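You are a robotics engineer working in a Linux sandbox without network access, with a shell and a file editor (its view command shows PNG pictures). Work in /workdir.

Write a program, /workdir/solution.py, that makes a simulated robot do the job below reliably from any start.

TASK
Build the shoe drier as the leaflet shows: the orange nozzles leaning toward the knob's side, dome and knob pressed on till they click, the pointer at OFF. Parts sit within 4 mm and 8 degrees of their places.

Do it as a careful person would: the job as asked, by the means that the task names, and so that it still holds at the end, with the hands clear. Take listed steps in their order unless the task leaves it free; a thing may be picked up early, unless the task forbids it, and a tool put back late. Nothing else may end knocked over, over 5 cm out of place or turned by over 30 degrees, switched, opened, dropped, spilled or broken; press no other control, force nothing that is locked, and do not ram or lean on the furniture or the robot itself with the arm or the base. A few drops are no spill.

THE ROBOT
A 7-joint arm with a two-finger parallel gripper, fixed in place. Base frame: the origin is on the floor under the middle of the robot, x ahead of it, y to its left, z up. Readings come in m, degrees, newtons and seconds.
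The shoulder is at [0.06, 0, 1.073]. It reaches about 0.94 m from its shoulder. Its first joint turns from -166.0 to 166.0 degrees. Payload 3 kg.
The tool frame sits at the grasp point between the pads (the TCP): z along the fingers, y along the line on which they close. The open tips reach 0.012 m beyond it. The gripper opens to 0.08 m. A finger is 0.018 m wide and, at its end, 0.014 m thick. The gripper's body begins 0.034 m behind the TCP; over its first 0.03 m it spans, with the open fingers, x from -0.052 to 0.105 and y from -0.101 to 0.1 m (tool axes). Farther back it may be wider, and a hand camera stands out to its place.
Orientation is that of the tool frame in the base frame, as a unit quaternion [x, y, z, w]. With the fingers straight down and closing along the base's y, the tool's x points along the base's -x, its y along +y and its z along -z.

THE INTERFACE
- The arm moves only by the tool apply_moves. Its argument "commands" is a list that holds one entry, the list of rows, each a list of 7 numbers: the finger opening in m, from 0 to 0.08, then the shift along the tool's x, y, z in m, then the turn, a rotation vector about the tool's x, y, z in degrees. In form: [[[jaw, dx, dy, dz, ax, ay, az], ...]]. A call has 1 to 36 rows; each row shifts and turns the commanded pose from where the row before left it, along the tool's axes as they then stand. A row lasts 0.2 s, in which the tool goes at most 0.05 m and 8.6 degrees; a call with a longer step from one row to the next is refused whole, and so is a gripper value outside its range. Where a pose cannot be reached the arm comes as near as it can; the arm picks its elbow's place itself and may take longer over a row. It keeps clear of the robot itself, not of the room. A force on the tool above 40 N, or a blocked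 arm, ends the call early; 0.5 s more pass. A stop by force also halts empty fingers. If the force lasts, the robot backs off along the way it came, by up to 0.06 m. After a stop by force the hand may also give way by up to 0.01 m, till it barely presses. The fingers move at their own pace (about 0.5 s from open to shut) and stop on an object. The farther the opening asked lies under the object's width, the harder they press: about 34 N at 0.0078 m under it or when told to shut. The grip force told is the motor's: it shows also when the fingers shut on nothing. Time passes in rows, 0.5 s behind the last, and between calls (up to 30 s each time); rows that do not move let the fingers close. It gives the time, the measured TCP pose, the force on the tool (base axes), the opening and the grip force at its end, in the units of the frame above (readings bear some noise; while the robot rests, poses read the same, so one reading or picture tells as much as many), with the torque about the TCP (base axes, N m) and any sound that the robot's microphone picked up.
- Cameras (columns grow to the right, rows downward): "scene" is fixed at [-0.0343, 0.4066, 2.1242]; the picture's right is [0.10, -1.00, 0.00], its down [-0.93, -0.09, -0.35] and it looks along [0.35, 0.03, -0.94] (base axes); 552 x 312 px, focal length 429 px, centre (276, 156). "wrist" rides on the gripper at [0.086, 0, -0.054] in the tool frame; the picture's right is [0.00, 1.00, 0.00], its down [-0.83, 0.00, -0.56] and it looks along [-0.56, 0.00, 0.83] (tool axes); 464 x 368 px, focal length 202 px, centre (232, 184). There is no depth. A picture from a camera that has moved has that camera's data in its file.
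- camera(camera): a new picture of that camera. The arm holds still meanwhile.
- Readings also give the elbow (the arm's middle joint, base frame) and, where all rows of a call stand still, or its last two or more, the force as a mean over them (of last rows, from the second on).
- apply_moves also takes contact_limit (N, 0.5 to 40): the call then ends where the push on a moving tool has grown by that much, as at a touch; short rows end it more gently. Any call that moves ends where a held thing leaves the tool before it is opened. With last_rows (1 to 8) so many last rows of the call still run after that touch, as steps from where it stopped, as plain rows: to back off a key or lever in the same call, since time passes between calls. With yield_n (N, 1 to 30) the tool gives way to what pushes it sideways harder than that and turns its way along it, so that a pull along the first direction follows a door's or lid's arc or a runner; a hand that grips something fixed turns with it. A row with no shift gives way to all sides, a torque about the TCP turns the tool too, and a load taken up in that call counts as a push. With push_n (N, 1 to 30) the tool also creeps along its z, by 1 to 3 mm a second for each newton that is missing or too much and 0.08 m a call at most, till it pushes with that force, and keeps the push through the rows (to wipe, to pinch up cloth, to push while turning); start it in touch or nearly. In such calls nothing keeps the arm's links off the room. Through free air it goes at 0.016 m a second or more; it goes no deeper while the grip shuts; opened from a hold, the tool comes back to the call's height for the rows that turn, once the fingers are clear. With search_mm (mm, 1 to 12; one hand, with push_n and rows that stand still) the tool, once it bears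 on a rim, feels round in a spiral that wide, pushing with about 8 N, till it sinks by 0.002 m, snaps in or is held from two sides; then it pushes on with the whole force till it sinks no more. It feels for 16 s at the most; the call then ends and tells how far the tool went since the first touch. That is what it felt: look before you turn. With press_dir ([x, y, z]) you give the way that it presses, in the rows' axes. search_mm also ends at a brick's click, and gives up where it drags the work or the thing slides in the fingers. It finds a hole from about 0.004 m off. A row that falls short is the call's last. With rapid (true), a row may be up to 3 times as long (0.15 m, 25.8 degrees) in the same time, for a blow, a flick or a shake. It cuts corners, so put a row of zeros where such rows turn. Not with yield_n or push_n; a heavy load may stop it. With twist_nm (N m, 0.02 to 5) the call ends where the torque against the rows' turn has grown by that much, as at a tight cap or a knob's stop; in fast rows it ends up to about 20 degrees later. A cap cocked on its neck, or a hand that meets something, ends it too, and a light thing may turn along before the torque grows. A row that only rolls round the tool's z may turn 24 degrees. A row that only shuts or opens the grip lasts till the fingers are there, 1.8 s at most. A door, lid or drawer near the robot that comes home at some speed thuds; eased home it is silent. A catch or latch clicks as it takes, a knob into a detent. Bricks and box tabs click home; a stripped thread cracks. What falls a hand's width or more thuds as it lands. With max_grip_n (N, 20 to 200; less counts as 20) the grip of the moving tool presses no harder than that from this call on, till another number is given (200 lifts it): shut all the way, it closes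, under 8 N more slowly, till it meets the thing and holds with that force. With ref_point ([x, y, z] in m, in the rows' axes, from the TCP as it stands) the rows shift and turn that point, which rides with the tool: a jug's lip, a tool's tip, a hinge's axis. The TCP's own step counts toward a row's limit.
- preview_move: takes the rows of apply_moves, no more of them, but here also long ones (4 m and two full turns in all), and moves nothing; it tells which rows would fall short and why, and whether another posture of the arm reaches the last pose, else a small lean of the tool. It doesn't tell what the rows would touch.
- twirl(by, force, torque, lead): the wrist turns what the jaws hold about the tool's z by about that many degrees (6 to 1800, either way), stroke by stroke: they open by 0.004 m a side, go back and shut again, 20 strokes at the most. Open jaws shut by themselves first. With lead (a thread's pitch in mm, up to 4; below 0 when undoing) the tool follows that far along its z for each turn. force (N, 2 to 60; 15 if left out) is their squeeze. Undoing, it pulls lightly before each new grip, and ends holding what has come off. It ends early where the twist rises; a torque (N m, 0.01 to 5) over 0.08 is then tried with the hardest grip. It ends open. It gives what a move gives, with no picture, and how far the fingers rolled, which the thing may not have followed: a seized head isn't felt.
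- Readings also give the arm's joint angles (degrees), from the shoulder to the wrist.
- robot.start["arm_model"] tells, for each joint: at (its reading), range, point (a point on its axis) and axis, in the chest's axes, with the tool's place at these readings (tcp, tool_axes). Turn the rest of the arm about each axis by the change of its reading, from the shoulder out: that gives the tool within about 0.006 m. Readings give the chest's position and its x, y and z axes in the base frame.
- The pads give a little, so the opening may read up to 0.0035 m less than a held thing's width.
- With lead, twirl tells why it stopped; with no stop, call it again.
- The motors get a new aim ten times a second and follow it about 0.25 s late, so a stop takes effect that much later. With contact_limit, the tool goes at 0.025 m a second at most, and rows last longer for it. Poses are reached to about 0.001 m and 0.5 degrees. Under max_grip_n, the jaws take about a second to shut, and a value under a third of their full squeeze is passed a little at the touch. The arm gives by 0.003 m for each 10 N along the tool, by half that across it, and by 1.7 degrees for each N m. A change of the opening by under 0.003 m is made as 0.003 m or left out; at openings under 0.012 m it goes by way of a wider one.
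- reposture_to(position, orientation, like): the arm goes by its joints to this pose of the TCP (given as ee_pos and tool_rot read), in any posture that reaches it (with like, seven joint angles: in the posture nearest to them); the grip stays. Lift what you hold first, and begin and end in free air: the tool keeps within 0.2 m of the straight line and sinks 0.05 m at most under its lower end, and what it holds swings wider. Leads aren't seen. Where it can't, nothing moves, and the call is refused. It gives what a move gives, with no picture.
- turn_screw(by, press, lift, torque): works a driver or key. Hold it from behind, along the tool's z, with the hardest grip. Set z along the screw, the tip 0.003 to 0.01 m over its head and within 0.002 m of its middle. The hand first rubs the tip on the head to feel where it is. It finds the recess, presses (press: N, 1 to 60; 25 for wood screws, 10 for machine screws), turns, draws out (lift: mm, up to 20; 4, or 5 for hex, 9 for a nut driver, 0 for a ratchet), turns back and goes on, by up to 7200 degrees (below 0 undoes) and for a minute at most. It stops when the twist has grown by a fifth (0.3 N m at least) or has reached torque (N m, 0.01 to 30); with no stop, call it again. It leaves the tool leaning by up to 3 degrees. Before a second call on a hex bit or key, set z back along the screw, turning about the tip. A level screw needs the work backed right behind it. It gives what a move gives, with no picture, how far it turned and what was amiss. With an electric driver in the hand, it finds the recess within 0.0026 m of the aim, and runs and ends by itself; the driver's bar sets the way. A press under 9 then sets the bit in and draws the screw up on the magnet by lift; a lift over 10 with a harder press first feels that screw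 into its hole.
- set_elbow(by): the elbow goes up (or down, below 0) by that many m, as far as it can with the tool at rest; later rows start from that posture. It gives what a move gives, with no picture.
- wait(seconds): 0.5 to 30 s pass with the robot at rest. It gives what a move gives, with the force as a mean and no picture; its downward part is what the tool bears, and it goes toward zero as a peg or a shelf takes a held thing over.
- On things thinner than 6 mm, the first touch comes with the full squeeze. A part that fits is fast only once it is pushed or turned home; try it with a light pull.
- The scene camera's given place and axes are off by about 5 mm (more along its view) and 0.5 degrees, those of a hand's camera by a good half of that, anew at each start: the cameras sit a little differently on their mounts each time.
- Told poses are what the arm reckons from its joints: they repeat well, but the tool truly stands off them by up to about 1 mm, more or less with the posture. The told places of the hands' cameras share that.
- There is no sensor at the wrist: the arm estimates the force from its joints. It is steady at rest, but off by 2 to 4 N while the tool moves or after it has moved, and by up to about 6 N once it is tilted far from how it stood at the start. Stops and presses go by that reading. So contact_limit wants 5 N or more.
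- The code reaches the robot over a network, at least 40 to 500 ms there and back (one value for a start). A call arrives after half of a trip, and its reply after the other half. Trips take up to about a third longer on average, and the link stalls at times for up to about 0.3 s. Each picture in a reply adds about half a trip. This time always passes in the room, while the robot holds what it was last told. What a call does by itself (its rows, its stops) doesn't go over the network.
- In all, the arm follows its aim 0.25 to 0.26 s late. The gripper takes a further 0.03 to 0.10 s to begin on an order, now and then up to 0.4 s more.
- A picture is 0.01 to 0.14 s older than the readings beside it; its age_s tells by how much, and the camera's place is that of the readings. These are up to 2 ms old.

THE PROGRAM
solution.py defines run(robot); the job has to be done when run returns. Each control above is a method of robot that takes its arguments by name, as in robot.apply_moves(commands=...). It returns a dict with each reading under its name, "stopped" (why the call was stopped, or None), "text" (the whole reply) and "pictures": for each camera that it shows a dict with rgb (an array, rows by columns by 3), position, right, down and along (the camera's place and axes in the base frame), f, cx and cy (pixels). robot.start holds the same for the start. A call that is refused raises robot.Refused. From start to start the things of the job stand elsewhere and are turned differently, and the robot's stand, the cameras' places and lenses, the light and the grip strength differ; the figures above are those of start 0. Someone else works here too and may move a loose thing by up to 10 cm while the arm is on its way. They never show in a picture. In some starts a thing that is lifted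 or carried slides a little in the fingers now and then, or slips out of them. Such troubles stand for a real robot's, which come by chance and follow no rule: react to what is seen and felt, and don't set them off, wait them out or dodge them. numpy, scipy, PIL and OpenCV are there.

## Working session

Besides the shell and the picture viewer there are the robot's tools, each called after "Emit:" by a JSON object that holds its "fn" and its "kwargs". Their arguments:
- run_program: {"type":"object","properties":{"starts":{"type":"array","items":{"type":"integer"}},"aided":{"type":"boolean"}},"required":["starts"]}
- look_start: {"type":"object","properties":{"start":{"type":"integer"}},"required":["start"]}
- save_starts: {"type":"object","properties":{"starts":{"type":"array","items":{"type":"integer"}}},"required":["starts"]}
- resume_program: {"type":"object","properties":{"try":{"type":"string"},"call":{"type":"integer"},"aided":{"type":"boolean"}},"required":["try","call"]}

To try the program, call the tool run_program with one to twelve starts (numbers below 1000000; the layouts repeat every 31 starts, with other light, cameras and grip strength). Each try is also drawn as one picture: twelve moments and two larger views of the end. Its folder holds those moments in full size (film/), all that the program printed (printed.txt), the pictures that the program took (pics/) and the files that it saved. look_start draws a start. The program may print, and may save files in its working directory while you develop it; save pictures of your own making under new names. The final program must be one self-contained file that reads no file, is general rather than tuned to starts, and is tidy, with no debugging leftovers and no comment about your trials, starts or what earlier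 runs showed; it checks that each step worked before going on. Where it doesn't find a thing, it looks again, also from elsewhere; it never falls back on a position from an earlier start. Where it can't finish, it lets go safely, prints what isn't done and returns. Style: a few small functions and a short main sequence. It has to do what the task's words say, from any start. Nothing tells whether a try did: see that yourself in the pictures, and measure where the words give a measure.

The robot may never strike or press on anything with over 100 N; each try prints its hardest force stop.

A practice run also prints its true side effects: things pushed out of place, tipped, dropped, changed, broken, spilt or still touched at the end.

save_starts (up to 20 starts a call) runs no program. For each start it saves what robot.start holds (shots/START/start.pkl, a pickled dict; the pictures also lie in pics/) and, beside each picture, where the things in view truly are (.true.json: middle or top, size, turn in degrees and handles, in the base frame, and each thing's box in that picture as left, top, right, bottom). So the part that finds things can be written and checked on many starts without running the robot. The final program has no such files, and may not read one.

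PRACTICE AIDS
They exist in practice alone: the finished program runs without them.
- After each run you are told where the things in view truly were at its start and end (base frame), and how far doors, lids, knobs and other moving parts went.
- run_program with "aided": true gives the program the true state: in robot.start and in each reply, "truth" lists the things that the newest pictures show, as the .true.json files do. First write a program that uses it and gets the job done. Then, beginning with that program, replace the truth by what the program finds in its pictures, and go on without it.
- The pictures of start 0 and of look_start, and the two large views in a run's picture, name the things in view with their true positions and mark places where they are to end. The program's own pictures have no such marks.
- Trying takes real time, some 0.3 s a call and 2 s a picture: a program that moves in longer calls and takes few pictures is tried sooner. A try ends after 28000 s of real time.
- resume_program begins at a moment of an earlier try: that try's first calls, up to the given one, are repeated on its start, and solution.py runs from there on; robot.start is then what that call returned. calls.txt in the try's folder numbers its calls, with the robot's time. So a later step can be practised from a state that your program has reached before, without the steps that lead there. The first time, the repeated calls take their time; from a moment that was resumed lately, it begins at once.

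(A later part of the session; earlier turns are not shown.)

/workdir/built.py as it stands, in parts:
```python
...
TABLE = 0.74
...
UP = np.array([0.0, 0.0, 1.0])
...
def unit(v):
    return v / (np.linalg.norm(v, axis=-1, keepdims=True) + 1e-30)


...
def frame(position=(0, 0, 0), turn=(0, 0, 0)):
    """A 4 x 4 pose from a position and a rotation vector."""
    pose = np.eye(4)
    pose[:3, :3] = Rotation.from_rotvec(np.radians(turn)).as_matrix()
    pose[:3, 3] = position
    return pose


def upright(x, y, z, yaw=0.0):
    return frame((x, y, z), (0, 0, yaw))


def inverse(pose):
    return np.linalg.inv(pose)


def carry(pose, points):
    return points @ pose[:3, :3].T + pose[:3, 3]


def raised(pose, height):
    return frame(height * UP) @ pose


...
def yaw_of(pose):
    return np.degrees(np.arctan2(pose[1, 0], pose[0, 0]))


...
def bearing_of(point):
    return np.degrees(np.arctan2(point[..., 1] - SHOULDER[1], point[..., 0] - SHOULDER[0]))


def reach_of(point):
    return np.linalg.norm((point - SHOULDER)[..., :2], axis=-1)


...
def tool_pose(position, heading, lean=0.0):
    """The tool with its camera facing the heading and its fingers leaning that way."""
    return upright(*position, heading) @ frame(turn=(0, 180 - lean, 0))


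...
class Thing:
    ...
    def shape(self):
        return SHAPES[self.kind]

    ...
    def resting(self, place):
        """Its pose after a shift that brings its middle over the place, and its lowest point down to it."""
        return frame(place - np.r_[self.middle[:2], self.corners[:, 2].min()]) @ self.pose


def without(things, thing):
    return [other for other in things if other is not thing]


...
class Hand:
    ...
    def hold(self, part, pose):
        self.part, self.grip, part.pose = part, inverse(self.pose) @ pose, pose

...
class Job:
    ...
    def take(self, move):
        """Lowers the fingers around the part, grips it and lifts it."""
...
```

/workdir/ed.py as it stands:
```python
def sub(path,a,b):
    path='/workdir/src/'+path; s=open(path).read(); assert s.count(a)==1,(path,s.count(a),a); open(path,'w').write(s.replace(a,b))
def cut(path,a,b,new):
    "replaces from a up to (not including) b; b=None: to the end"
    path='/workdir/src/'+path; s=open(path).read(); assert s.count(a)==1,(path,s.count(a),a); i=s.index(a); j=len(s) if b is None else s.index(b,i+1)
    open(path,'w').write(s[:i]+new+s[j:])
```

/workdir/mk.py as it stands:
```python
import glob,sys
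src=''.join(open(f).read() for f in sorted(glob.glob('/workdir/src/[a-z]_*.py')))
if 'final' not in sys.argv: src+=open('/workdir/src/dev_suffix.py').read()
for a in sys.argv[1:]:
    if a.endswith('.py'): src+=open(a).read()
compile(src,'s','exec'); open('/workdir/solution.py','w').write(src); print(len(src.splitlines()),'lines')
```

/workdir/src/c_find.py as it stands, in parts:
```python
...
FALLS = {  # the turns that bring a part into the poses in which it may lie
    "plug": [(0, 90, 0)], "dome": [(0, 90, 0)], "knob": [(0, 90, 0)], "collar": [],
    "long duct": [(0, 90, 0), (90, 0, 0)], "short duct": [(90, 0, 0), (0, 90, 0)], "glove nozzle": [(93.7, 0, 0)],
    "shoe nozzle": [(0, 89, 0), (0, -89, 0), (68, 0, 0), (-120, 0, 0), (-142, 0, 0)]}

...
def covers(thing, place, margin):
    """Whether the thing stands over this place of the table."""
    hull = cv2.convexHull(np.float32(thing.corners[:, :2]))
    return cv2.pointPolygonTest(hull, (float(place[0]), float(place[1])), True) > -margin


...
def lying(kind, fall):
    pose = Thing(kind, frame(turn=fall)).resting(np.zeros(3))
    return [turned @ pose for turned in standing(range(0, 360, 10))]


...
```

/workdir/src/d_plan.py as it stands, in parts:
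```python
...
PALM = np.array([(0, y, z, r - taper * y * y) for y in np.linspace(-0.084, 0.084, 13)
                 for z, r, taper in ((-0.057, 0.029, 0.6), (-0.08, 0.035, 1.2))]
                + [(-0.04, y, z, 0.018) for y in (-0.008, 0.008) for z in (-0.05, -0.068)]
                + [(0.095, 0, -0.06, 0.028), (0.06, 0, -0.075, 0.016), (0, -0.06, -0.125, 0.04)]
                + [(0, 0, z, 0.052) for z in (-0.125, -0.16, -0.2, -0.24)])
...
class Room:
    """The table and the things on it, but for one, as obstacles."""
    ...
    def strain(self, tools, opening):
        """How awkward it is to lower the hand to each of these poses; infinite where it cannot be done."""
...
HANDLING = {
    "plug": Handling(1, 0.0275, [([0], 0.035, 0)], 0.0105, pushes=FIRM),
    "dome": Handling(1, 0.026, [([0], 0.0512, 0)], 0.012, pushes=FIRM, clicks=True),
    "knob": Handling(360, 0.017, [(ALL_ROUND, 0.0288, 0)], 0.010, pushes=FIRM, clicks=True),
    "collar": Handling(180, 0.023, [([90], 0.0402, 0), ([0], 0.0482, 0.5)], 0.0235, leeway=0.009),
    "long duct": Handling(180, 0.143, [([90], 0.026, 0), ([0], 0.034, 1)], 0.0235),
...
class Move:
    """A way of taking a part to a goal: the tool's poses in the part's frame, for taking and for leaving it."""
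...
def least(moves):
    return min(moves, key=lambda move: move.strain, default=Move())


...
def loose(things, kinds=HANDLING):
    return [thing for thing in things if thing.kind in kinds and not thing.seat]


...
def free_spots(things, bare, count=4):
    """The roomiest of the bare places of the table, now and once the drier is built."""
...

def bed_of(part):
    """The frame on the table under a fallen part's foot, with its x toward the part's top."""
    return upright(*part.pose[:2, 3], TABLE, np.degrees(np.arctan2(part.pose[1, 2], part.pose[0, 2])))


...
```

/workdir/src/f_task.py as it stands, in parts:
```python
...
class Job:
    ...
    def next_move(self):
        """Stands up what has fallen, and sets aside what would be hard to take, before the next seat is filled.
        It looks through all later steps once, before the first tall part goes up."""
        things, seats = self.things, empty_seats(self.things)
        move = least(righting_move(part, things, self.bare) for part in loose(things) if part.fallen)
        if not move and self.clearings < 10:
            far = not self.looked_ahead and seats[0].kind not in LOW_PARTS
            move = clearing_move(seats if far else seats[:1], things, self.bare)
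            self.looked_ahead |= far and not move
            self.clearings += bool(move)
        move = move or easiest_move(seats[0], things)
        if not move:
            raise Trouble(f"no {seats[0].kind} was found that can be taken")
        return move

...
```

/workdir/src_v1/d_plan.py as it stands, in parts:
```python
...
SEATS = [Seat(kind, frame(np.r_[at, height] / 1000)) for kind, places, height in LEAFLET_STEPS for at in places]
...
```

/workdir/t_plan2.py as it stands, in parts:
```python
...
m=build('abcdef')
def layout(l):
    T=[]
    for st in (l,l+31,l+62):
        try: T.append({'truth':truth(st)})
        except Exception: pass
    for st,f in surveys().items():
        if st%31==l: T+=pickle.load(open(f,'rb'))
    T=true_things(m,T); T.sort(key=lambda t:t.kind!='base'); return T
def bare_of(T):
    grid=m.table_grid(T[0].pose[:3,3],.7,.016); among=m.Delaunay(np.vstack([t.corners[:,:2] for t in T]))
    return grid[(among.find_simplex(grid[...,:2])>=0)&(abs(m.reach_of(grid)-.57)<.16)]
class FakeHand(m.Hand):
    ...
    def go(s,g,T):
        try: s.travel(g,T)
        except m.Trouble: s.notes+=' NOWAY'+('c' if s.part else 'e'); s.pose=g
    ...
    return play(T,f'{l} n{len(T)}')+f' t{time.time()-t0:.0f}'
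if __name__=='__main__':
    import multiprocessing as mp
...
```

```bash
cd /workdir && export OMP_NUM_THREADS=1 OPENBLAS_NUM_THREADS=1 && python - <<'E'
from ed import *
sub('c_find.py','(68, 0, 0), (-120, 0, 0), (-142, 0, 0)]','(68, 0, 0), (-143, 0, 0)]')
cut('d_plan.py','def bed_of(part):',None,'''
# ---------------------------------------------------------------- standing up what has fallen

WAISTS = {  # where a lying part may be gripped: its height and forward shift there, and the bend of its axis
    "plug": [(0.0155, 0, 0)], "dome": [(0.019, 0, 0)], "knob": [(0.01, 0, 0)],
    "long duct": [(height, 0, 0) for height in (0.142, 0.11, 0.08, 0.018)],
    "short duct": [(height, 0, 0) for height in (0.085, 0.05, 0.015)],
    "shoe nozzle": [(0.015, 0, 0), (0.04, 0.007, 30)], "glove nozzle": [(0.048, 0, 0)]}
SLANTS = {  # at which a part may be let go, to rock onto its foot
    "plug": (15, 30), "dome": (15, 30), "knob": (20, 35), "shoe nozzle": (0, 10, 20), "glove nozzle": (0, 8)}
REVERSIBLE = ["plug", "long duct", "short duct"]


def heading_of(pose):
    """The way in which a lying part's top points."""
    return np.degrees(np.arctan2(pose[1, 2], pose[0, 2]))


def lying_grips(part, room):
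    """For each waist, the ways of taking a lying part: the tool's poses in its frame, their strains, its width."""
    for height, shift, bend in WAISTS[part.kind]:
        waist = part.pose @ frame((0, -shift, height), (bend, 0, 0))
        tools = np.array([tool_pose(np.r_[waist[:2, 3], max(waist[2, 3], TABLE + 0.0175 + abs(roll) * 0.0003)],
                                    heading_of(waist) + turn, lean) @ frame(turn=(roll, 0, 0))
                          for turn in (0, 180) for lean in range(-55, 36, 5) for roll in (0, -10, 10)])
        skin = carry(part.pose, part.shape.skin) - waist[:3, 3]
        width = np.ptp(skin[abs(skin @ waist[:3, 2]) < 0.006] @ tools[0, :3, 1])
        strains = 0.3 * room.strain(tools, width + HANDLING[part.kind].leeway) + 20 * abs(tools[:, 2, 1])
        if np.isfinite(strains).any():
            yield inverse(part.pose) @ tools[np.isfinite(strains)], strains[np.isfinite(strains)], width


def lying_moves(part, things, goals):
    """For each waist and goal, the least awkward way of taking a lying part there."""
    room = Room(things, part)
    for poses, takes, width in lying_grips(part, Room(things)):
        strains = takes + room.strain(np.array(goals)[:, None] @ poses, width + HANDLING[part.kind].leeway)
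        for goal, row in zip(goals, strains):
            yield Move(row.min(), part, goal, poses[row.argmin()], poses[row.argmin()], width)


def righting_move(part, things, bare):
    """A move that stands a fallen part up, or else lays it where that can be done, its top toward the robot."""
    spots, tilt = list(free_spots(without(things, part), bare, 3)), np.degrees(np.arccos(part.pose[2, 2]))

    def goals(rise, yaws):
        pose = frame(turn=(0, -rise, 0)) @ upright(0, 0, 0, -heading_of(part.pose)) @ part.pose
        return [Thing(part.kind, upright(0, 0, 0, bearing_of(spot) + yaw) @ pose).resting(spot)
                for spot in spots for yaw in yaws]

    stands = [goal for slant in SLANTS.get(part.kind, [0]) for goal in goals(tilt - slant, range(0, 360, 30))]
    move = least(lying_moves(part, things, stands))
    return move if move.strain < 60 else least(lying_moves(part, things, goals(0, (150, 180, 210))))
''')
E
cat > t_fall.py <<'E'
"""random falls: can the planner stand the part up?"""
from t_plan2 import *
def fall(l,seed,kinds):
    rng=np.random.default_rng(seed*31+l); T=layout(l); bare=bare_of(T)
    kind=kinds[rng.integers(len(kinds))]; seats=[s for s in m.SEATS if s.kind==kind]; seat=seats[rng.integers(len(seats))]
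    for s in m.SEATS[:m.SEATS.index(seat)]:
        p=m.loose(T,[s.kind])[0]; p.pose,p.seat=T[0].pose@s.place,s
    p=m.loose(T,[kind]); p=p[rng.integers(len(p))]; n=rng.integers(len(m.FALLS[kind])); room=m.Room(T,p); at=p.pose[:3,3].copy(); L=p.shape.vertices[:,2].max()
    while 1:
        rest=m.lying(kind,m.FALLS[kind][n])[rng.integers(36)]
        p.pose=m.frame(at+np.r_[rng.normal(0,.03,2),0]+rest[:3,2]*(1,1,0)*(L/2+.01))@rest
        if room.tree.query(m.carry(p.pose,p.shape.skin))[0].min()>.004 and not any(m.covers(t,p.middle,0) for t in T if t is not p): return T,p,bare,n
def one(a):
    T,p,bare,n=fall(*a); t0=time.time(); h=FakeHand(); line=f'{a[0]},{a[1]} {p.kind}/{n} r{m.reach_of(p.middle):.2f}:'
    for _ in range(4):
        mv=m.righting_move(p,T,bare)
        if not mv: return line+' STUCK'
        tk,lv=p.pose@mv.take,mv.goal@mv.leave
        line+=f' [s{mv.strain:.0f} z{mv.take[2,3]*1000:.0f} w{mv.width*1000:.0f} lean {-np.degrees(np.arcsin(tk[2,0])):.0f}>{-np.degrees(np.arcsin(lv[2,0])):.0f} roll {np.degrees(np.arcsin(tk[2,1])):.0f}>{np.degrees(np.arcsin(lv[2,1])):.0f} tilt {np.degrees(np.arccos(min(1,mv.goal[2,2]))):.0f}]'
        h.width=h.opening=mv.opening; h.go(m.raised(tk,m.HOVER),T); h.hold(p,m.raised(p.pose,m.HOVER)); h.width=mv.width; h.opening=0
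        h.go(m.raised(lv,m.HOVER),T); h.part=None; p.pose=mv.goal; line+=h.notes; h.notes=''
        if not p.fallen:
            p.pose=m.upright(*p.pose[:2,3],m.TABLE,m.yaw_of(p.pose)); h.width=h.opening=mv.opening; h.go(m.raised(p.pose@mv.leave,.1),T) if 0 else 0
            return line+f' OK t{time.time()-t0:.0f}'
    return line+' LOOP'
if __name__=='__main__':
    import multiprocessing as mp
    kinds=sys.argv[1].split(',')
    with mp.Pool(2) as p:
        for l in p.imap(one,[(l,s,kinds) for s in range(int(sys.argv[2])) for l in range(0,31,int(sys.argv[3]))]): print(l,flush=True)
E
time python t_fall.py "plug,knob,long duct,short duct,shoe nozzle,shoe nozzle,glove nozzle" 2 1
```

```text
0,0 shoe nozzle/2 r0.64: [s11 z15 w33 lean 0>-48 roll 0>0 tilt 20] OK t1
1,0 short duct/1 r0.93: STUCK
2,0 shoe nozzle/1 r0.45: [s9 z40 w38 lean -45>19 roll 7>-18 tilt 20] OK t3
3,0 shoe nozzle/0 r0.67: [s17 z40 w39 lean -30>31 roll 9>36 tilt 20] OK t0
4,0 shoe nozzle/3 r0.68: [s2 z15 w33 lean 10>10 roll 0>0 tilt 143] [s1 z15 w33 lean 0>0 roll 0>0 tilt 143] [s1 z15 w33 lean 0>0 roll -0>-0 tilt 143] [s1 z15 w33 lean 0>0 roll 0>0 tilt 143] LOOP
5,0 shoe nozzle/0 r0.67: [s16 z15 w41 lean 15>-54 roll 0>-0 tilt 20] OK t0
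6,0 short duct/1 r0.80: [s3 z15 w18 lean -15>-15 roll 0>0 tilt 90] [s23 z85 w18 lean 15>-75 roll 0>-0 tilt 0] OK t2
7,0 glove nozzle/0 r0.54: [s9 z48 w50 lean -50>36 roll 0>0 tilt 8] OK t1
8,0 shoe nozzle/3 r0.59: [s12 z36 w35 lean -35>-35 roll -8>-8 tilt 143] [s1 z15 w33 lean 0>0 roll 0>0 tilt 143] [s1 z15 w33 lean 0>0 roll -0>-0 tilt 143] [s1 z15 w33 lean 0>0 roll -0>-0 tilt 143] LOOP
9,0 long duct/1 r0.68: [s18 z110 w26 lean 25>-65 roll 0>0 tilt 0] OK t2
10,0 shoe nozzle/1 r0.61: [s8 z40 w38 lean -45>19 roll -0>-28 tilt 20] OK t3
11,0 plug/0 r0.71: [s12 z16 w35 lean 20>-40 roll 9>8 tilt 30] OK t1
12,0 shoe nozzle/3 r0.74: [s1 z15 w33 lean 10>10 roll 0>0 tilt 143] [s1 z15 w33 lean 0>0 roll -0>-0 tilt 143] [s1 z15 w33 lean 0>0 roll -0>-0 tilt 143] [s1 z15 w33 lean 0>0 roll 0>0 tilt 143] LOOP
13,0 glove nozzle/0 r0.48: [s1 z48 w50 lean -5>-5 roll -0>-0 tilt 94] [s20 z48 w50 lean 15>-71 roll 0>-0 tilt 8] OK t2
14,0 knob/0 r0.47: [s4 z10 w29 lean -40>15 roll 0>-0 tilt 35] OK t1
15,0 glove nozzle/0 r0.60: [s1 z48 w50 lean 5>5 roll 0>0 tilt 94] [s20 z48 w50 lean 15>-71 roll 0>0 tilt 8] OK t1
16,0 short duct/1 r0.52: [s10 z85 w18 lean -50>40 roll 0>0 tilt 0] OK t1
17,0 shoe nozzle/0 r0.67: [s9 z15 w41 lean -40>29 roll -0>0 tilt 20] OK t2
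18,0 glove nozzle/0 r0.39: [s9 z48 w50 lean -50>36 roll 0>-0 tilt 8] OK t0
19,0 shoe nozzle/3 r0.67: [s8 z36 w35 lean 15>15 roll 10>10 tilt 143] [s1 z15 w33 lean 0>0 roll 0>0 tilt 143] [s1 z15 w33 lean 0>0 roll -0>-0 tilt 143] [s1 z15 w33 lean 0>0 roll -0>-0 tilt 143] LOOP
20,0 glove nozzle/0 r0.59: [s1 z48 w50 lean 0>0 roll -0>-0 tilt 94] [s9 z48 w50 lean -50>36 roll -0>0 tilt 8] OK t2
21,0 long duct/0 r0.73: [s10 z142 w34 lean -50>40 roll 0>0 tilt 0] OK t0
22,0 shoe nozzle/0 r0.76: [s14 z40 w39 lean 15>-43 roll 0>-28 tilt 20] OK t0
23,0 plug/0 r0.80: [s6 z15 w35 lean 25>-35 roll 0>-0 tilt 30] OK t1
24,0 long duct/0 r0.87: [s6 z18 w34 lean 5>5 roll -10>-10 tilt 90] [s17 z142 w34 lean -35>55 roll 8>6 tilt 0] OK t1
25,0 short duct/0 r0.72: [s20 z50 w24 lean 20>-70 roll 0>0 tilt 0] OK t1
26,0 glove nozzle/0 r0.64: [s12 z47 w50 lean -45>41 roll 7>8 tilt 8] OK t1
27,0 plug/0 r0.51: [s4 z15 w35 lean -45>15 roll 0>-0 tilt 30] OK t0
28,0 shoe nozzle/0 r0.64: [s17 z40 w39 lean 10>-47 roll 10>-22 tilt 20] OK t0
29,0 glove nozzle/0 r0.51: [s1 z48 w50 lean 0>0 roll 0>0 tilt 94] [s20 z48 w50 lean 15>-71 roll 0>-0 tilt 8] OK t1
30,0 plug/0 r0.57: STUCK
0,1 short duct/0 r0.85: STUCK
1,1 glove nozzle/0 r0.62: [s6 z47 w50 lean -10>-10 roll -10>-10 tilt 94] [s9 z48 w50 lean -50>36 roll -0>-0 tilt 8] OK t3
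2,1 glove nozzle/0 r0.61: [s1 z48 w50 lean 5>5 roll 0>0 tilt 94] [s20 z48 w50 lean 15>-71 roll 0>0 tilt 8] OK t2
3,1 plug/0 r0.60: [s1 z16 w35 lean -5>-5 roll 0>0 tilt 90] [s18 z16 w35 lean 5>-55 roll 10>6 tilt 30] OK t1
4,1 plug/0 r0.51: [s6 z15 w35 lean -15>-15 roll -10>-10 tilt 90] [s4 z16 w35 lean -40>20 roll 0>0 tilt 30] OK t1
5,1 long duct/0 r0.79: [s28 z110 w34 lean -15>75 roll -10>-3 tilt 0] OK t0
6,1 knob/0 r0.39: [s4 z10 w29 lean -40>15 roll 0>-0 tilt 35] OK t1
7,1 knob/0 r0.40: [s4 z10 w29 lean -40>15 roll 0>-0 tilt 35] OK t1
8,1 glove nozzle/0 r0.51: [s9 z48 w50 lean -50>36 roll -0>-0 tilt 8] OK t2
9,1 short duct/0 r0.64: [s1 z15 w24 lean 5>5 roll -0>-0 tilt 90] [s25 z85 w24 lean 10>-80 roll -0>-0 tilt 0] OK t2
10,1 shoe nozzle/3 r0.67: [s2 z15 w33 lean -10>-10 roll 0>0 tilt 143] [s1 z15 w33 lean 0>0 roll 0>0 tilt 143] [s1 z15 w33 lean 0>0 roll 0>0 tilt 143] [s1 z15 w33 lean 0>0 roll 0>0 tilt 143] LOOP
11,1 plug/0 r0.61: [s11 z15 w35 lean 25>-35 roll 9>8 tilt 30] OK t1
12,1 short duct/0 r0.73: [s10 z85 w24 lean -50>40 roll 0>0 tilt 0] OK t1
13,1 shoe nozzle/1 r0.79: [s1 z15 w41 lean 0>0 roll 0>0 tilt 89] [s9 z15 w41 lean -40>29 roll -0>0 tilt 20] OK t3
14,1 glove nozzle/0 r0.52: [s9 z48 w50 lean -50>36 roll -0>0 tilt 8] OK t1
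15,1 short duct/0 r0.81: [s12 z85 w24 lean -40>50 roll 0>-0 tilt 0] OK t1
16,1 plug/0 r0.31: [s2 z16 w35 lean 15>15 roll 0>0 tilt 90] [s11 z16 w35 lean 10>-50 roll 0>0 tilt 30] OK t1
17,1 plug/0 r0.52: STUCK
18,1 plug/0 r0.45: [s9 z16 w35 lean -35>25 roll -8>-9 tilt 30] OK t0
19,1 shoe nozzle/2 r0.69: [s4 z40 w35 lean -50>-2 roll 0>-0 tilt 20] OK t2
20,1 long duct/1 r0.71: [s11 z142 w26 lean -50>40 roll 0>0 tilt 0] OK t1
21,1 glove nozzle/0 r0.68: [s16 z48 w50 lean 25>-61 roll 0>0 tilt 8] OK t1
22,1 shoe nozzle/2 r0.67: [s6 z15 w33 lean 15>-33 roll 0>-0 tilt 20] NOWAYc OK t1
23,1 long duct/1 r0.94: STUCK
24,1 glove nozzle/0 r0.73: [s11 z47 w50 lean -50>36 roll 6>8 tilt 8] OK t1
25,1 long duct/0 r0.49: [s10 z142 w34 lean -50>40 roll 0>0 tilt 0] OK t0
26,1 plug/0 r0.47: [s6 z16 w35 lean 0>0 roll 10>10 tilt 90] [s1 z15 w35 lean 5>5 roll 0>0 tilt 90] [s11 z16 w35 lean 10>-50 roll 0>-0 tilt 30] OK t1
27,1 short duct/1 r0.89: [s10 z15 w18 lean -25>-25 roll -9>-9 tilt 90] [s27 z50 w18 lean 15>-75 roll -10>-3 tilt 0] OK t1
28,1 shoe nozzle/2 r0.62: [s3 z40 w35 lean -30>18 roll -0>-0 tilt 20] OK t1
29,1 knob/0 r0.49: [s1 z10 w29 lean 0>0 roll 0>0 tilt 90] [s4 z10 w29 lean -40>15 roll 0>0 tilt 35] OK t1
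30,1 long duct/1 r0.70: [s19 z80 w26 lean 25>-65 roll -0>0 tilt 0] OK t0
real	0m37.136s
user	1m12.532s
sys	0m0.298s
```

```bash
cd /workdir && export OMP_NUM_THREADS=1 OPENBLAS_NUM_THREADS=1 && python - <<'E'
from ed import *
cut('d_plan.py','WAISTS = {',None,'''WAISTS = {  # where a lying part may be gripped: the height and the forward shift there, and the bend of its axis
    "plug": [(0.0155, 0, 0), (0.0155, 0, 90)], "dome": [(0.019, 0, 0), (0.019, 0, 90)],
    "knob": [(0.01, 0, 0), (0.01, 0, 90)], "glove nozzle": [(0.048, 0, 0)],
    "long duct": [(0.142, 0, 0), (0.11, 0, 0), (0.05, 0, 0), (0.018, 0, 0)],
    "short duct": [(0.085, 0, 0), (0.05, 0, 0), (0.015, 0, 0)], "shoe nozzle": [(0.015, 0, 0), (0.04, 0.007, 30)]}
REVERSIBLE = ["plug", "long duct", "short duct"]


def heading_of(pose):
    """The way in which a lying part's top points."""
    return np.degrees(np.arctan2(pose[1, 2], pose[0, 2]))


def lying_grips(part):
    """The tool's poses in a lying part's frame, the widths between the pads, and the drawbacks."""
    skin, found = carry(part.pose, part.shape.skin), []
    for height, shift, bend in WAISTS[part.kind]:
        waist = part.pose @ frame((0, -shift, height), (bend, 0, 0))
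        section = skin[abs((skin - waist[:3, 3]) @ waist[:3, 2]) < 0.006]
        for turn, lean, roll in itertools.product((0, 180), range(-65, 36, 5), (0, -10, 10)):
            centre = np.r_[waist[:2, 3], max(waist[2, 3], TABLE + 0.0175 + 0.0003 * abs(roll))]
            tool = tool_pose(centre, heading_of(waist) + turn, lean) @ frame(turn=(roll, 0, 0))
            if np.all(np.linalg.norm(carry(tool, PALM[:, None, :3]) - skin, axis=2) > PALM[:, 3:]):
                found.append((inverse(part.pose) @ tool, np.ptp(section @ tool[:3, 1]), abs(roll) / 3))
    return map(np.array, zip(*found))


def rise_needed(part):
    """The turn after which a lying part can be let go, to rock onto its foot. One on its back is turned over."""
    tilt, centre = np.degrees(np.arccos(part.pose[2, 2])), part.shape.skin.mean(axis=0)
    foot = part.shape.vertices[part.shape.vertices[:, 2] < 0.002] - centre
    tipping = np.degrees(np.arctan2(np.max(-foot[:, :2] @ unit(part.pose[2, :2])), centre[2]))
    return tilt - max(0, tipping - 14) if tilt < 120 else -108


def spread_over(spots, part, rise):
    """The lying part's poses on these spots, all ways round, after its top has risen by this angle."""
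    pose = frame(turn=(0, -rise, 0)) @ upright(0, 0, 0, -heading_of(part.pose)) @ part.pose
    return np.array([Thing(part.kind, upright(0, 0, 0, bearing_of(spot) + yaw) @ pose).resting(spot)
                     for spot in spots for yaw in range(0, 360, 30)])


def righting_move(part, things, bare):
    """A move that stands a fallen part up, or else lays it where that is easier."""
    room, spots = Room(things, part), list(free_spots(without(things, part), bare, 3))
    poses, widths, drawbacks = lying_grips(part)
    opening = widths.max() + HANDLING[part.kind].leeway
    stands, beds = spread_over(spots, part, rise_needed(part)), spread_over(spots, part, 0)
    here, standing_up, in_bed = (drawbacks + room.strain(goals[:, None] @ poses, opening)
                                 for goals in (part.pose[None], stands, beds))
    afterwards = np.min(in_bed + standing_up.min(axis=0), axis=1, keepdims=True)
    strains = here + np.vstack([standing_up, in_bed + afterwards + 10])
    goal, grip = np.unravel_index(strains.argmin(), strains.shape)
    return Move(strains.min(), part, [*stands, *beds][goal], poses[grip], poses[grip], widths[grip])


def righting_moves(things, bare):
    """The righting moves of the fallen parts. A part with like ends is thought of the handier way round."""
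    for part in loose(things):
        if part.fallen:
            ends = [part.pose] + [part.pose @ frame(part.shape.vertices[:, 2].max() * UP, (180, 0, 0))
                                  ] * (part.kind in REVERSIBLE)
            move = least(righting_move(Thing(part.kind, pose), without(things, part), bare) for pose in ends)
            part.pose, move.part = move.part.pose, part
            yield move
''')
sub('f_task.py','move = least(righting_move(part, things, self.bare) for part in loose(things) if part.fallen)','move = least(righting_moves(things, self.bare))')
E
sed -i 's/mv=m.righting_move(p,T,bare)/mv=m.least(m.righting_moves(T,bare))/; s/        if not p.fallen:/        if 100<np.degrees(np.arccos(min(1,p.pose[2,2])))<120: p.pose=m.Thing(p.kind,m.upright(0,0,0,m.heading_of(p.pose)+90)@m.frame(turn=(68,0,0))).resting(np.r_[p.middle[:2],m.TABLE])\n        if not p.fallen:/' t_fall.py
time python t_fall.py "plug,knob,long duct,short duct,shoe nozzle,shoe nozzle,glove nozzle" 2 1
```

```text
0,0 shoe nozzle/2 r0.64: [s18 z15 w33 lean -10>-10 roll 0>0 tilt 68] [s6 z40 w35 lean -30>27 roll -0>-0 tilt 11] OK t14
1,0 short duct/1 r0.93: STUCK
2,0 shoe nozzle/1 r0.45: [s14 z15 w41 lean 25>-49 roll -0>-0 tilt 15] OK t7
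3,0 shoe nozzle/0 r0.67: [s28 z40 w39 lean 25>-40 roll -9>-35 tilt 15] OK t3
4,0 shoe nozzle/3 r0.68: [s37 z15 w33 lean 10>10 roll 0>0 tilt 143] [s25 z15 w33 lean -60>48 roll 0>0 tilt 109] [s8 z40 w35 lean -20>37 roll 0>-0 tilt 11] OK t10
5,0 shoe nozzle/0 r0.67: [s25 z15 w41 lean -5>-5 roll 0>0 tilt 89] [s14 z40 w39 lean -35>32 roll -0>29 tilt 15] OK t1
6,0 short duct/1 r0.80: [s33 z15 w18 lean -20>-20 roll 0>0 tilt 90] [s17 z85 w18 lean -40>50 roll 0>0 tilt 0] OK t25
7,0 glove nozzle/0 r0.54: [s17 z48 w50 lean -45>43 roll 0>0 tilt 6] OK t1
8,0 shoe nozzle/3 r0.59: [s58 z36 w36 lean -35>-35 roll -8>-8 tilt 143] [s25 z15 w33 lean -60>48 roll -0>0 tilt 109] [s6 z40 w35 lean -30>27 roll 0>-0 tilt 11] OK t13
9,0 long duct/1 r0.68: [s17 z142 w26 lean -40>50 roll 0>-0 tilt 0] OK t13
10,0 shoe nozzle/1 r0.61: [s14 z40 w38 lean -35>32 roll 0>-29 tilt 15] OK t4
11,0 plug/0 r0.71: [s15 z15 w36 lean -35>20 roll 8>9 tilt 35] OK t8
12,0 shoe nozzle/3 r0.74: [s27 z15 w33 lean 35>-73 roll 0>-0 tilt 109] [s7 z15 w33 lean 20>-37 roll 0>0 tilt 11] OK t6
13,0 glove nozzle/0 r0.48: [s29 z48 w50 lean -5>-5 roll -0>-0 tilt 94] [s17 z48 w50 lean -45>43 roll -0>-0 tilt 6] OK t6
14,0 knob/0 r0.47: [s5 z10 w29 lean -25>22 roll 0>0 tilt 43] OK t3
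15,0 glove nozzle/0 r0.60: [s29 z48 w50 lean 5>5 roll 0>0 tilt 94] [s17 z48 w50 lean -45>43 roll -0>0 tilt 6] OK t1
16,0 short duct/1 r0.52: [s17 z85 w18 lean -40>50 roll 0>0 tilt 0] OK t8
17,0 shoe nozzle/0 r0.67: [s14 z40 w39 lean 25>-40 roll -0>-29 tilt 15] OK t4
18,0 glove nozzle/0 r0.39: [s17 z48 w50 lean -45>43 roll 0>-0 tilt 6] OK t1
19,0 shoe nozzle/3 r0.67: [s49 z36 w36 lean 20>20 roll 9>9 tilt 143] [s25 z15 w33 lean -60>48 roll 0>-0 tilt 109] [s6 z40 w35 lean -30>27 roll -0>-0 tilt 11] OK t8
20,0 glove nozzle/0 r0.59: [s29 z48 w50 lean 5>5 roll -0>-0 tilt 94] [s17 z48 w50 lean -45>43 roll -0>0 tilt 6] OK t5
21,0 long duct/0 r0.73: [s17 z142 w34 lean -40>50 roll 0>0 tilt 0] OK t3
22,0 shoe nozzle/0 r0.76: [s18 z40 w39 lean 15>-47 roll 0>-29 tilt 15] OK t1
23,0 plug/0 r0.80: [s7 z15 w35 lean 20>-35 roll 0>-0 tilt 35] OK t9
24,0 long duct/0 r0.87: [s19 z142 w34 lean -30>60 roll 0>0 tilt 0] OK t4
25,0 short duct/0 r0.72: [s17 z85 w24 lean -40>50 roll 0>0 tilt 0] OK t4
26,0 glove nozzle/0 r0.64: [s19 z48 w50 lean 25>-63 roll 0>0 tilt 6] OK t1
27,0 plug/0 r0.51: [s7 z15 w35 lean -30>25 roll 0>-0 tilt 35] OK t5
28,0 shoe nozzle/0 r0.64: [s24 z40 w39 lean 10>-51 roll 10>-24 tilt 15] OK t1
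29,0 glove nozzle/0 r0.51: [s28 z48 w50 lean 0>0 roll -0>-0 tilt 94] [s17 z48 w50 lean -45>43 roll 0>0 tilt 6] OK t2
30,0 plug/0 r0.57: [s18 z16 w31 lean -5>-5 roll -0>0 tilt 90] [s7 z16 w35 lean -30>25 roll 0>-0 tilt 35] OK t9
0,1 short duct/0 r0.85: STUCK
1,1 glove nozzle/0 r0.62: [s38 z47 w50 lean -10>-10 roll -10>-10 tilt 94] [s17 z48 w50 lean -45>43 roll -0>0 tilt 6] OK t9
2,1 glove nozzle/0 r0.61: [s29 z48 w50 lean 5>5 roll 0>0 tilt 94] [s17 z48 w50 lean -45>43 roll 0>0 tilt 6] OK t7
3,1 plug/0 r0.60: [s7 z16 w35 lean -30>25 roll 0>0 tilt 35] OK t6
4,1 plug/0 r0.51: [s19 z15 w35 lean -25>30 roll -9>-9 tilt 35] OK t7
5,1 long duct/0 r0.79: [s31 z50 w34 lean -5>-5 roll -0>-0 tilt 90] [s17 z142 w34 lean -40>50 roll 0>-0 tilt 0] OK t5
6,1 knob/0 r0.39: [s6 z10 w29 lean -30>17 roll 0>-0 tilt 43] OK t4
7,1 knob/0 r0.40: [s5 z10 w29 lean -25>22 roll 0>-0 tilt 43] OK t4
8,1 glove nozzle/0 r0.51: [s17 z48 w50 lean -45>43 roll -0>-0 tilt 6] OK t3
9,1 short duct/0 r0.64: [s17 z85 w24 lean -40>50 roll -0>0 tilt 0] OK t10
10,1 shoe nozzle/3 r0.67: [s37 z15 w33 lean -10>-10 roll 0>0 tilt 143] [s25 z15 w33 lean -60>48 roll 0>0 tilt 109] [s6 z40 w35 lean -30>27 roll -0>-0 tilt 11] OK t11
11,1 plug/0 r0.61: [s7 z15 w35 lean -30>25 roll 0>-0 tilt 35] OK t8
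12,1 short duct/0 r0.73: [s18 z85 w24 lean -45>45 roll 0>0 tilt 0] OK t11
13,1 shoe nozzle/1 r0.79: [s25 z15 w41 lean 0>0 roll 0>0 tilt 89] [s14 z40 w38 lean -35>32 roll 0>-29 tilt 15] OK t9
14,1 glove nozzle/0 r0.52: [s17 z48 w50 lean -45>43 roll -0>0 tilt 6] OK t2
15,1 short duct/0 r0.81: [s17 z85 w24 lean -35>55 roll 0>0 tilt 0] OK t3
16,1 plug/0 r0.31: [s7 z16 w35 lean -30>25 roll 0>-0 tilt 35] OK t7
17,1 plug/0 r0.52: [s27 z16 w36 lean -10>-10 roll 10>10 tilt 90] [s7 z15 w35 lean -30>25 roll 0>0 tilt 35] OK t9
18,1 plug/0 r0.45: [s15 z16 w35 lean -30>25 roll -9>-9 tilt 35] OK t8
19,1 shoe nozzle/2 r0.69: [s8 z40 w35 lean 15>-42 roll -0>0 tilt 11] OK t4
20,1 long duct/1 r0.71: [s17 z142 w26 lean -40>50 roll 0>0 tilt 0] OK t9
21,1 glove nozzle/0 r0.68: [s19 z48 w50 lean 25>-63 roll 0>0 tilt 6] OK t2
22,1 shoe nozzle/2 r0.67: [s8 z15 w33 lean 15>-42 roll 0>-0 tilt 11] OK t1
23,1 long duct/1 r0.94: [s21 z142 w26 lean -50>40 roll -0>-0 tilt 0] OK t5
24,1 glove nozzle/0 r0.73: [s23 z48 w50 lean 15>-73 roll -0>-0 tilt 6] OK t1
25,1 long duct/0 r0.49: [s17 z142 w34 lean -40>50 roll 0>0 tilt 0] OK t3
26,1 plug/0 r0.47: [s26 z15 w35 lean 0>-55 roll 10>6 tilt 35] OK t3
27,1 short duct/1 r0.89: [s47 z85 w20 lean -25>-25 roll -9>-9 tilt 90] [s17 z85 w18 lean -40>50 roll 0>0 tilt 0] OK t6
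28,1 shoe nozzle/2 r0.62: [s7 z40 w35 lean -25>32 roll -0>0 tilt 11] OK t1
29,1 knob/0 r0.49: [s13 z10 w29 lean 0>-47 roll 0>0 tilt 43] OK t2
30,1 long duct/1 r0.70: [s24 z142 w28 lean -45>45 roll 7>7 tilt 0] OK t3
real	3m11.348s
user	6m17.314s
sys	0m1.039s
```

```bash
cd /workdir && export OMP_NUM_THREADS=1 OPENBLAS_NUM_THREADS=1 && python - <<'E'
from ed import *
sub('d_plan.py','max(0, tipping - 14) if','np.clip(tipping - 14, 0, 30) if')
E
python mk.py; for s in 7 10 16 20; do tail -2 runs/020_start$s/calls.txt | cut -c1-200; done
```

```text
1533 lines
218 402.6 s reposture_to
219 404.2 s apply_moves
223 413.9 s reposture_to
224 415.1 s apply_moves
205 346.4 s reposture_to
206 348.2 s apply_moves
221 396.2 s reposture_to
222 397.4 s apply_moves
```

Emit:
{"fn": "resume_program", "kwargs": {"try": "020_start16", "call": 206, "aided": true}}

```text
start 16: the program ran to its end; ended at 1850 s after 636 calls; force stops 1, the hardest at 64 N; side effects: none; picture: runs/021_start16/film.png
truly, at the start (base frame, m): drier base middle [0.32, 0.506, 0.779], turned 132.0 degrees; cedar plug middle [0.105, 0.387, 0.755], turned -43.0 degrees; drip collar middle [0.094, 0.648, 0.751], turned -51.0 degrees; long air duct middle [0.329, 0.733, 0.82], turned 47.0 degrees; shoe nozzle middle [0.291, 0.293, 0.771], turned -143.0 degrees; short air duct middle [0.519, 0.437, 0.79], turned -48.0 degrees; glove nozzle middle [0.408, 0.224, 0.775], turned 64.0 degrees; drip collar middle [-0.043, 0.801, 0.751], turned -72.0 degrees; long air duct middle [0.221, 0.829, 0.82], turned -100.0 degrees; shoe nozzle middle [0.507, 0.195, 0.771], turned -97.0 degrees; short air duct middle [0.417, 0.306, 0.79], turned -12.0 degrees; glove nozzle middle [0.428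, 0.108, 0.775], turned 56.0 degrees; vent dome middle [0.002, 0.492, 0.758], turned 110.0 degrees; timer knob middle [0.202, 0.351, 0.75], turned -100.0 degrees
truly, at the end (base frame, m): drier base middle [0.32, 0.509, 0.779], turned 132.0 degrees; drip collar middle [0.335, 0.441, 0.806], turned 132.0 degrees; long air duct middle [0.366, 0.626, 0.757], turned 38.0 degrees; shoe nozzle middle [0.257, 0.302, 0.771], turned 135.0 degrees; short air duct middle [0.566, 0.236, 0.79], turned 118.0 degrees; glove nozzle middle [0.419, 0.255, 0.775], turned 155.0 degrees; drip collar middle [0.254, 0.531, 0.806], turned -48.0 degrees; long air duct middle [0.335, 0.442, 0.875], turned 132.0 degrees; shoe nozzle middle [0.242, 0.249, 0.766], turned 121.0 degrees; short air duct middle [-0.018, 0.559, 0.79], turned 164.0 degrees; glove nozzle middle [0.431, 0.104, 0.775], turned 43.0 degrees; vent dome middle [0.389, 0.51, 0.814], turned 96.0 degrees; timer knob middle [0.329, 0.577, 0.807], turned 131.0 degrees
Trouble: the shoe nozzle is not where it was
Trouble: the shoe nozzle is not where it was
Trouble: no long duct was found that can be taken
Trouble: the shoe nozzle is not where it was
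Trouble: no long duct was found that can be taken
Trouble: the shoe nozzle is not where it was
Trouble: no long duct was found that can be taken
Trouble: no long duct was found that can be taken
Trouble: the shoe nozzle is not where it was
Trouble: no long duct was found that can be taken
Trouble: the shoe nozzle is not where it was
Trouble: no long duct was found that can be taken
Not mounted: long duct, shoe nozzle, shoe nozzle, short duct, short duct, glove nozzle, glove nozzle
```

```bash
cd /workdir && grep -n -v '^ *#' runs/021_start16/log.txt | grep -v "fit base\|line_up\|grip d\|> inspect\|TRUTH.*d9.000" | cut -c1-260 | head -90
```

```text
1:> survey 
12:  TRUTH shoe nozzle [0.242, 0.249, 0.766] 121.0 tilt 143 d0.055 
13:  TRUTH short air duct [0.381, 0.326, 0.752] 96.0 tilt 90 d0.225 
39:  = survey base [320.1, 506.2, 740.0] y131.7 t0.0; leaflet [624.3, 604.2, 741.9] y-32.8 t0.1; shoe nozzle [248.8, 293.2, 740.1] y138.9 t0.0; shoe nozzle [225.4, 232.1, 756.7] y-136.8 t89.0; glove nozzle [433.8, 208.5, 753.7] y27.7 t93.7; glove nozzle [431.2
40:> next_move 
41:> approach short duct
47:     settle short duct a0.83 d[0.4, -0.1, 0.2] r[-0.0, -0.0, 0.0]
48:  = approach True strain 23.9 lean 40 w 0.0251 FALLEN
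49:> take short duct
54:     settle short duct a0.83 d[-0.1, 0.3, 0.1] r[-0.0, -0.0, 0.0]
58:> set_down short duct
64:  TRUTH short air duct [0.565, 0.235, 0.834] 118.0 tilt 4 d0.215 held
72:     settle short duct a0.68 d[1.7, -1.2, -1.1] r[0.0, 0.0, -67.4]
73:> next_move 
74:> approach short duct
81:     settle short duct a0.59 d[0.0, 0.1, 0.1] r[0.0, -0.0, -0.3]
82:  = approach True strain 24.5 lean 40 w 0.0201 FALLEN
83:> take short duct
88:     settle short duct a0.55 d[-0.2, 0.2, 0.1] r[0.0, -0.0, 0.0]
92:> set_down short duct
98:  TRUTH drier base [0.32, 0.509, 0.779] 132.0 tilt 0 d0.003 
99:  TRUTH short air duct [-0.012, 0.556, 0.834] 163.0 tilt 175 d0.463 held
107:  TRUTH short air duct [-0.018, 0.559, 0.79] 164.0 tilt 180 d0.045 held
108:     settle short duct a0.73 d[-5.3, 0.4, -1.1] r[-0.1, 0.0, 2.4]
109:> next_move 
110:> approach shoe nozzle
117:     settle shoe nozzle a0.23 d[-1.8, -1.5, -0.1] r[0.0, -0.0, -2.1]
118:  !! inspect the shoe nozzle is not where it was
119:  !! approach the shoe nozzle is not where it was
120:> back_off 
123:> survey 
154:  = survey base [320.3, 508.9, 740.0] y132.1 t0.0; leaflet [624.2, 604.7, 741.5] y-33.1 t0.3; shoe nozzle [250.3, 293.9, 741.0] y139.3 t0.1; shoe nozzle [270.9, 242.4, 757.0] y-18.9 t89.0; glove nozzle [433.8, 208.7, 753.6] y27.3 t93.7; glove nozzle [431.0
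155:> next_move 
156:> approach glove nozzle
161:     settle glove nozzle a0.86 d[-1.0, -0.6, 0.5] r[-0.0, -0.0, 0.4]
162:  = approach True strain 30.1 lean 15 w 0.0498 FALLEN
163:> take glove nozzle
168:     settle glove nozzle a0.82 d[0.2, -0.1, -0.2] r[-0.0, -0.0, -0.1]
172:> set_down glove nozzle
177:  TRUTH glove nozzle [0.421, 0.257, 0.796] -25.0 tilt 94 d0.096 held
185:  TRUTH glove nozzle [0.421, 0.257, 0.751] -25.0 tilt 94 d0.045 held
186:     settle glove nozzle a0.86 d[0.2, 0.7, 0.3] r[-0.0, 0.0, -0.2]
187:> next_move 
188:> approach glove nozzle
196:     settle glove nozzle a0.86 d[0.5, -0.7, 0.4] r[-0.0, 0.0, 0.2]
197:  = approach True strain 17.2 lean 45 w 0.0498 FALLEN
198:> take glove nozzle
203:     settle glove nozzle a0.87 d[0.1, -0.1, 0.2] r[-0.0, 0.0, -0.1]
207:> set_down glove nozzle
209:   REFUSED reposture_to it found no way there; nothing moved [  34.    6.    0.  150.  125.   25. -151.] [31.7, 5.3, 0.5, 152.3, 125.6, 28.8, 26.4]
214:  TRUTH glove nozzle [0.421, 0.258, 0.821] 155.0 tilt 6 d0.025 held
222:     settle glove nozzle a0.79 d[0.0, 0.3, -0.1] r[-0.0, -0.0, 0.2]
223:> next_move 
224:> approach shoe nozzle
231:     settle shoe nozzle a0.24 d[-5.6, 15.2, 0.0] r[0.0, -0.0, 31.7]
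232:  !! inspect the shoe nozzle is not where it was
233:  !! approach the shoe nozzle is not where it was
234:> back_off 
237:> survey 
268:  = survey base [320.3, 508.8, 740.0] y132.1 t0.0; leaflet [623.9, 604.4, 741.0] y-32.9 t0.0; shoe nozzle [249.1, 294.5, 741.0] y134.9 t0.0; shoe nozzle [265.9, 263.7, 783.1] y121.3 t143.0; glove nozzle [431.8, 104.5, 740.2] y43.7 t0.0; glove nozzle [419.5
269:> next_move 
270:> approach plug
275:     settle plug a0.63 d[-1.7, -0.3, 0.4] r[0.0, 0.0, 0.1]
276:  = approach True strain 0.3 lean -0 w 0.0350
277:> take plug
282:     settle plug a0.66 d[-0.8, 0.1, 0.4] r[-0.0, -0.0, -0.3]
286:> mount plug
291:  TRUTH cedar plug [0.389, 0.512, 0.866] 92.0 tilt 179 d0.254 held
298:  TRUTH cedar plug [0.388, 0.51, 0.827] 92.0 tilt 179 d0.039 held
302: > insert plug
305:  = insert True clicked False d[0.6, -1.2, 0.3] r[-0.2, -0.0, -0.0]
307: > sits plug
309:  TRUTH cedar plug [0.389, 0.51, 0.811] 91.0 tilt 180 d0.016 held
311:     fit plug d[0.8, -0.4, 0.5] r[0.3, 0.5, 0.1] a0.72
312:  = sits True d[0.0, 0.0, 0.0] r[0.0, 0.0, 0.0]
314:> next_move 
315:> approach dome
321:     settle dome a0.72 d[-0.7, -1.0, 1.6] r[-0.0, -0.0, 0.1]
322:  = approach True strain 0.1 lean 5 w 0.0512
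323:> take dome
328:     settle dome a0.82 d[-0.1, -0.5, 1.1] r[-0.0, -0.0, -0.5]
332:> mount dome
346: > insert dome
349:  = insert True clicked True d[-1.6, 0.3, 1.4] r[-0.3, 0.1, 0.3]
351: > sits dome
354:     fit dome d[-1.4, 0.5, 1.7] r[-0.2, -0.2, 0.5] a0.76
355:  = sits True d[0.0, 0.0, 0.0] r[0.0, 0.0, -0.0]
357:> next_move 
358:> approach knob
365:     settle knob a0.58 d[-1.0, -1.1, 0.4] r[-0.0, 0.0, 1.2]
```

View /workdir/runs/021_start16/film.png

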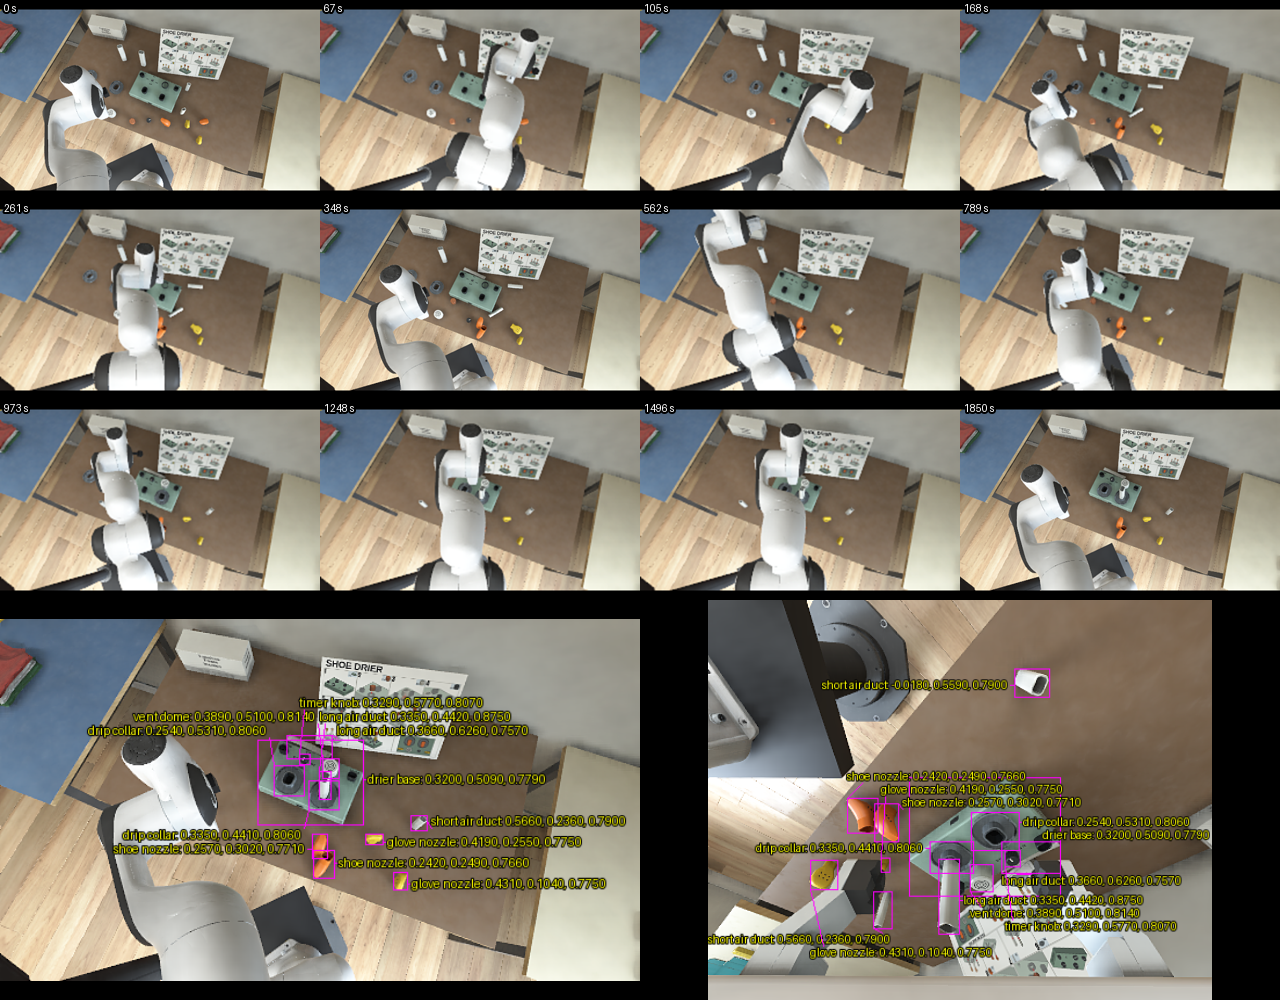

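```bash
cd /workdir && sed -n '56,72p;83,108p' runs/021_start16/log.txt | cut -c1-250; grep -n "passed its limit" runs/021_start16/log.txt | cut -c1-250; python ov.py 021_start16 12,13,16,17,18,19 1 3
```

```text
   #40 app t436.8 [610.9, 414.8, 761.5] F[-0.2, 2.2, 2.2] w0.0232      
   #41 app t438.6 [611.1, 414.9, 805.8] F[0.8, 2.0, 0.6] w0.0232      
> set_down short duct
   #42 app t440.1 [610.9, 415.3, 869.2] F[-0.1, 2.2, -1.2] w0.0232      
   #43 rep t443.6 [576.1, 341.9, 850.6] F[0.9, 2.0, -1.5] w0.0232    [26.6, 49.8, 1.9, 75.0, 15.6, 89.9, -68.9]  
   #44 rep t447.0 [575.9, 243.9, 870.0] F[1.1, 1.1, -2.6] w0.0232    [26.1, 52.9, 3.6, 68.5, -10.2, 109.3, -178.7]  
   #45 app t448.0 [574.4, 244.0, 869.4] F[-0.3, 1.0, -1.0] w0.0232      
   #46 shot 11
  TRUTH short air duct [0.565, 0.235, 0.834] 118.0 tilt 4 d0.215 held
     grip d[3.1, -5.2, -0.1] r[-3.9, -0.9, 64.2] a0.56 MULTI
   #47 app t450.8 [575.4, 244.1, 844.7] F[1.7, 0.3, -1.1] w0.0232      
   #48 app t453.3 [576.1, 245.1, 825.7] F[0.5, 0.8, 0.3] w0.0232 {'contact_limit': 7}  CL   
   #49 app t454.7 [576.1, 245.1, 825.7] F[0.6, 0.7, -0.4] w0.0414      
   #50 app t456.6 [575.9, 244.9, 871.2] F[0.1, 0.9, -1.3] w0.0414      
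 > inspect short duct
   #51 shot 12
     settle short duct a0.68 d[1.7, -1.2, -1.1] r[0.0, 0.0, -67.4]
> take short duct
   #57 app t491.5 [417.4, 328.0, 795.4] F[-0.7, 0.9, 0.8] w0.0365      
   #58 app t493.5 [417.0, 327.5, 760.2] F[1.0, 2.1, -0.4] w0.0365 {'contact_limit': 8}     
 > inspect short duct
   #59 shot 14
     settle short duct a0.55 d[-0.2, 0.2, 0.1] r[0.0, -0.0, 0.0]
   #60 app t494.8 [416.9, 327.5, 760.5] F[1.1, 2.1, -0.5] w0.0365      
   #61 app t496.3 [416.4, 326.3, 760.3] F[0.8, -3.7, -0.5] w0.0179      
   #62 app t498.1 [416.3, 327.8, 805.6] F[2.3, 0.2, -2.5] w0.0175      
> set_down short duct
   #63 app t499.7 [416.4, 328.2, 890.2] F[0.9, 1.2, -2.2] w0.0175      
   #64 rep t502.2 [228.7, 497.9, 890.3] F[1.1, 1.2, -0.4] w0.0175    [55.3, 21.4, 3.8, 121.0, 46.5, 64.5, -55.9]  
   #65 rep t504.7 [-3.9, 556.7, 889.2] F[1.9, 2.0, -0.5] w0.0175    [81.3, 21.2, 3.7, 124.1, 67.5, 55.2, -128.6]  
   #66 app t506.0 [-3.1, 556.9, 869.8] F[-0.4, 1.1, -2.2] w0.0175      
   #67 shot 15
  TRUTH drier base [0.32, 0.509, 0.779] 132.0 tilt 0 d0.003 
  TRUTH short air duct [-0.012, 0.556, 0.834] 163.0 tilt 175 d0.463 held
     grip d[5.1, -6.9, -0.0] r[-6.0, -4.9, -0.8] a0.62 MULTI
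   #68 app t508.5 [-1.6, 554.9, 844.5] F[0.2, 0.9, -1.3] w0.0175      
   #69 app t510.9 [-1.5, 554.6, 825.3] F[0.1, 1.5, -0.2] w0.0175 {'contact_limit': 7}  CL   
   #70 app t512.4 [-1.5, 554.6, 825.3] F[0.1, 1.5, -1.0] w0.0365      
   #71 app t514.2 [-1.4, 554.8, 870.5] F[1.1, 2.6, -2.4] w0.0365      
 > inspect short duct
   #72 shot 16
  TRUTH short air duct [-0.018, 0.559, 0.79] 164.0 tilt 180 d0.045 held
     settle short duct a0.73 d[-5.3, 0.4, -1.1] r[-0.1, 0.0, 2.4]
```

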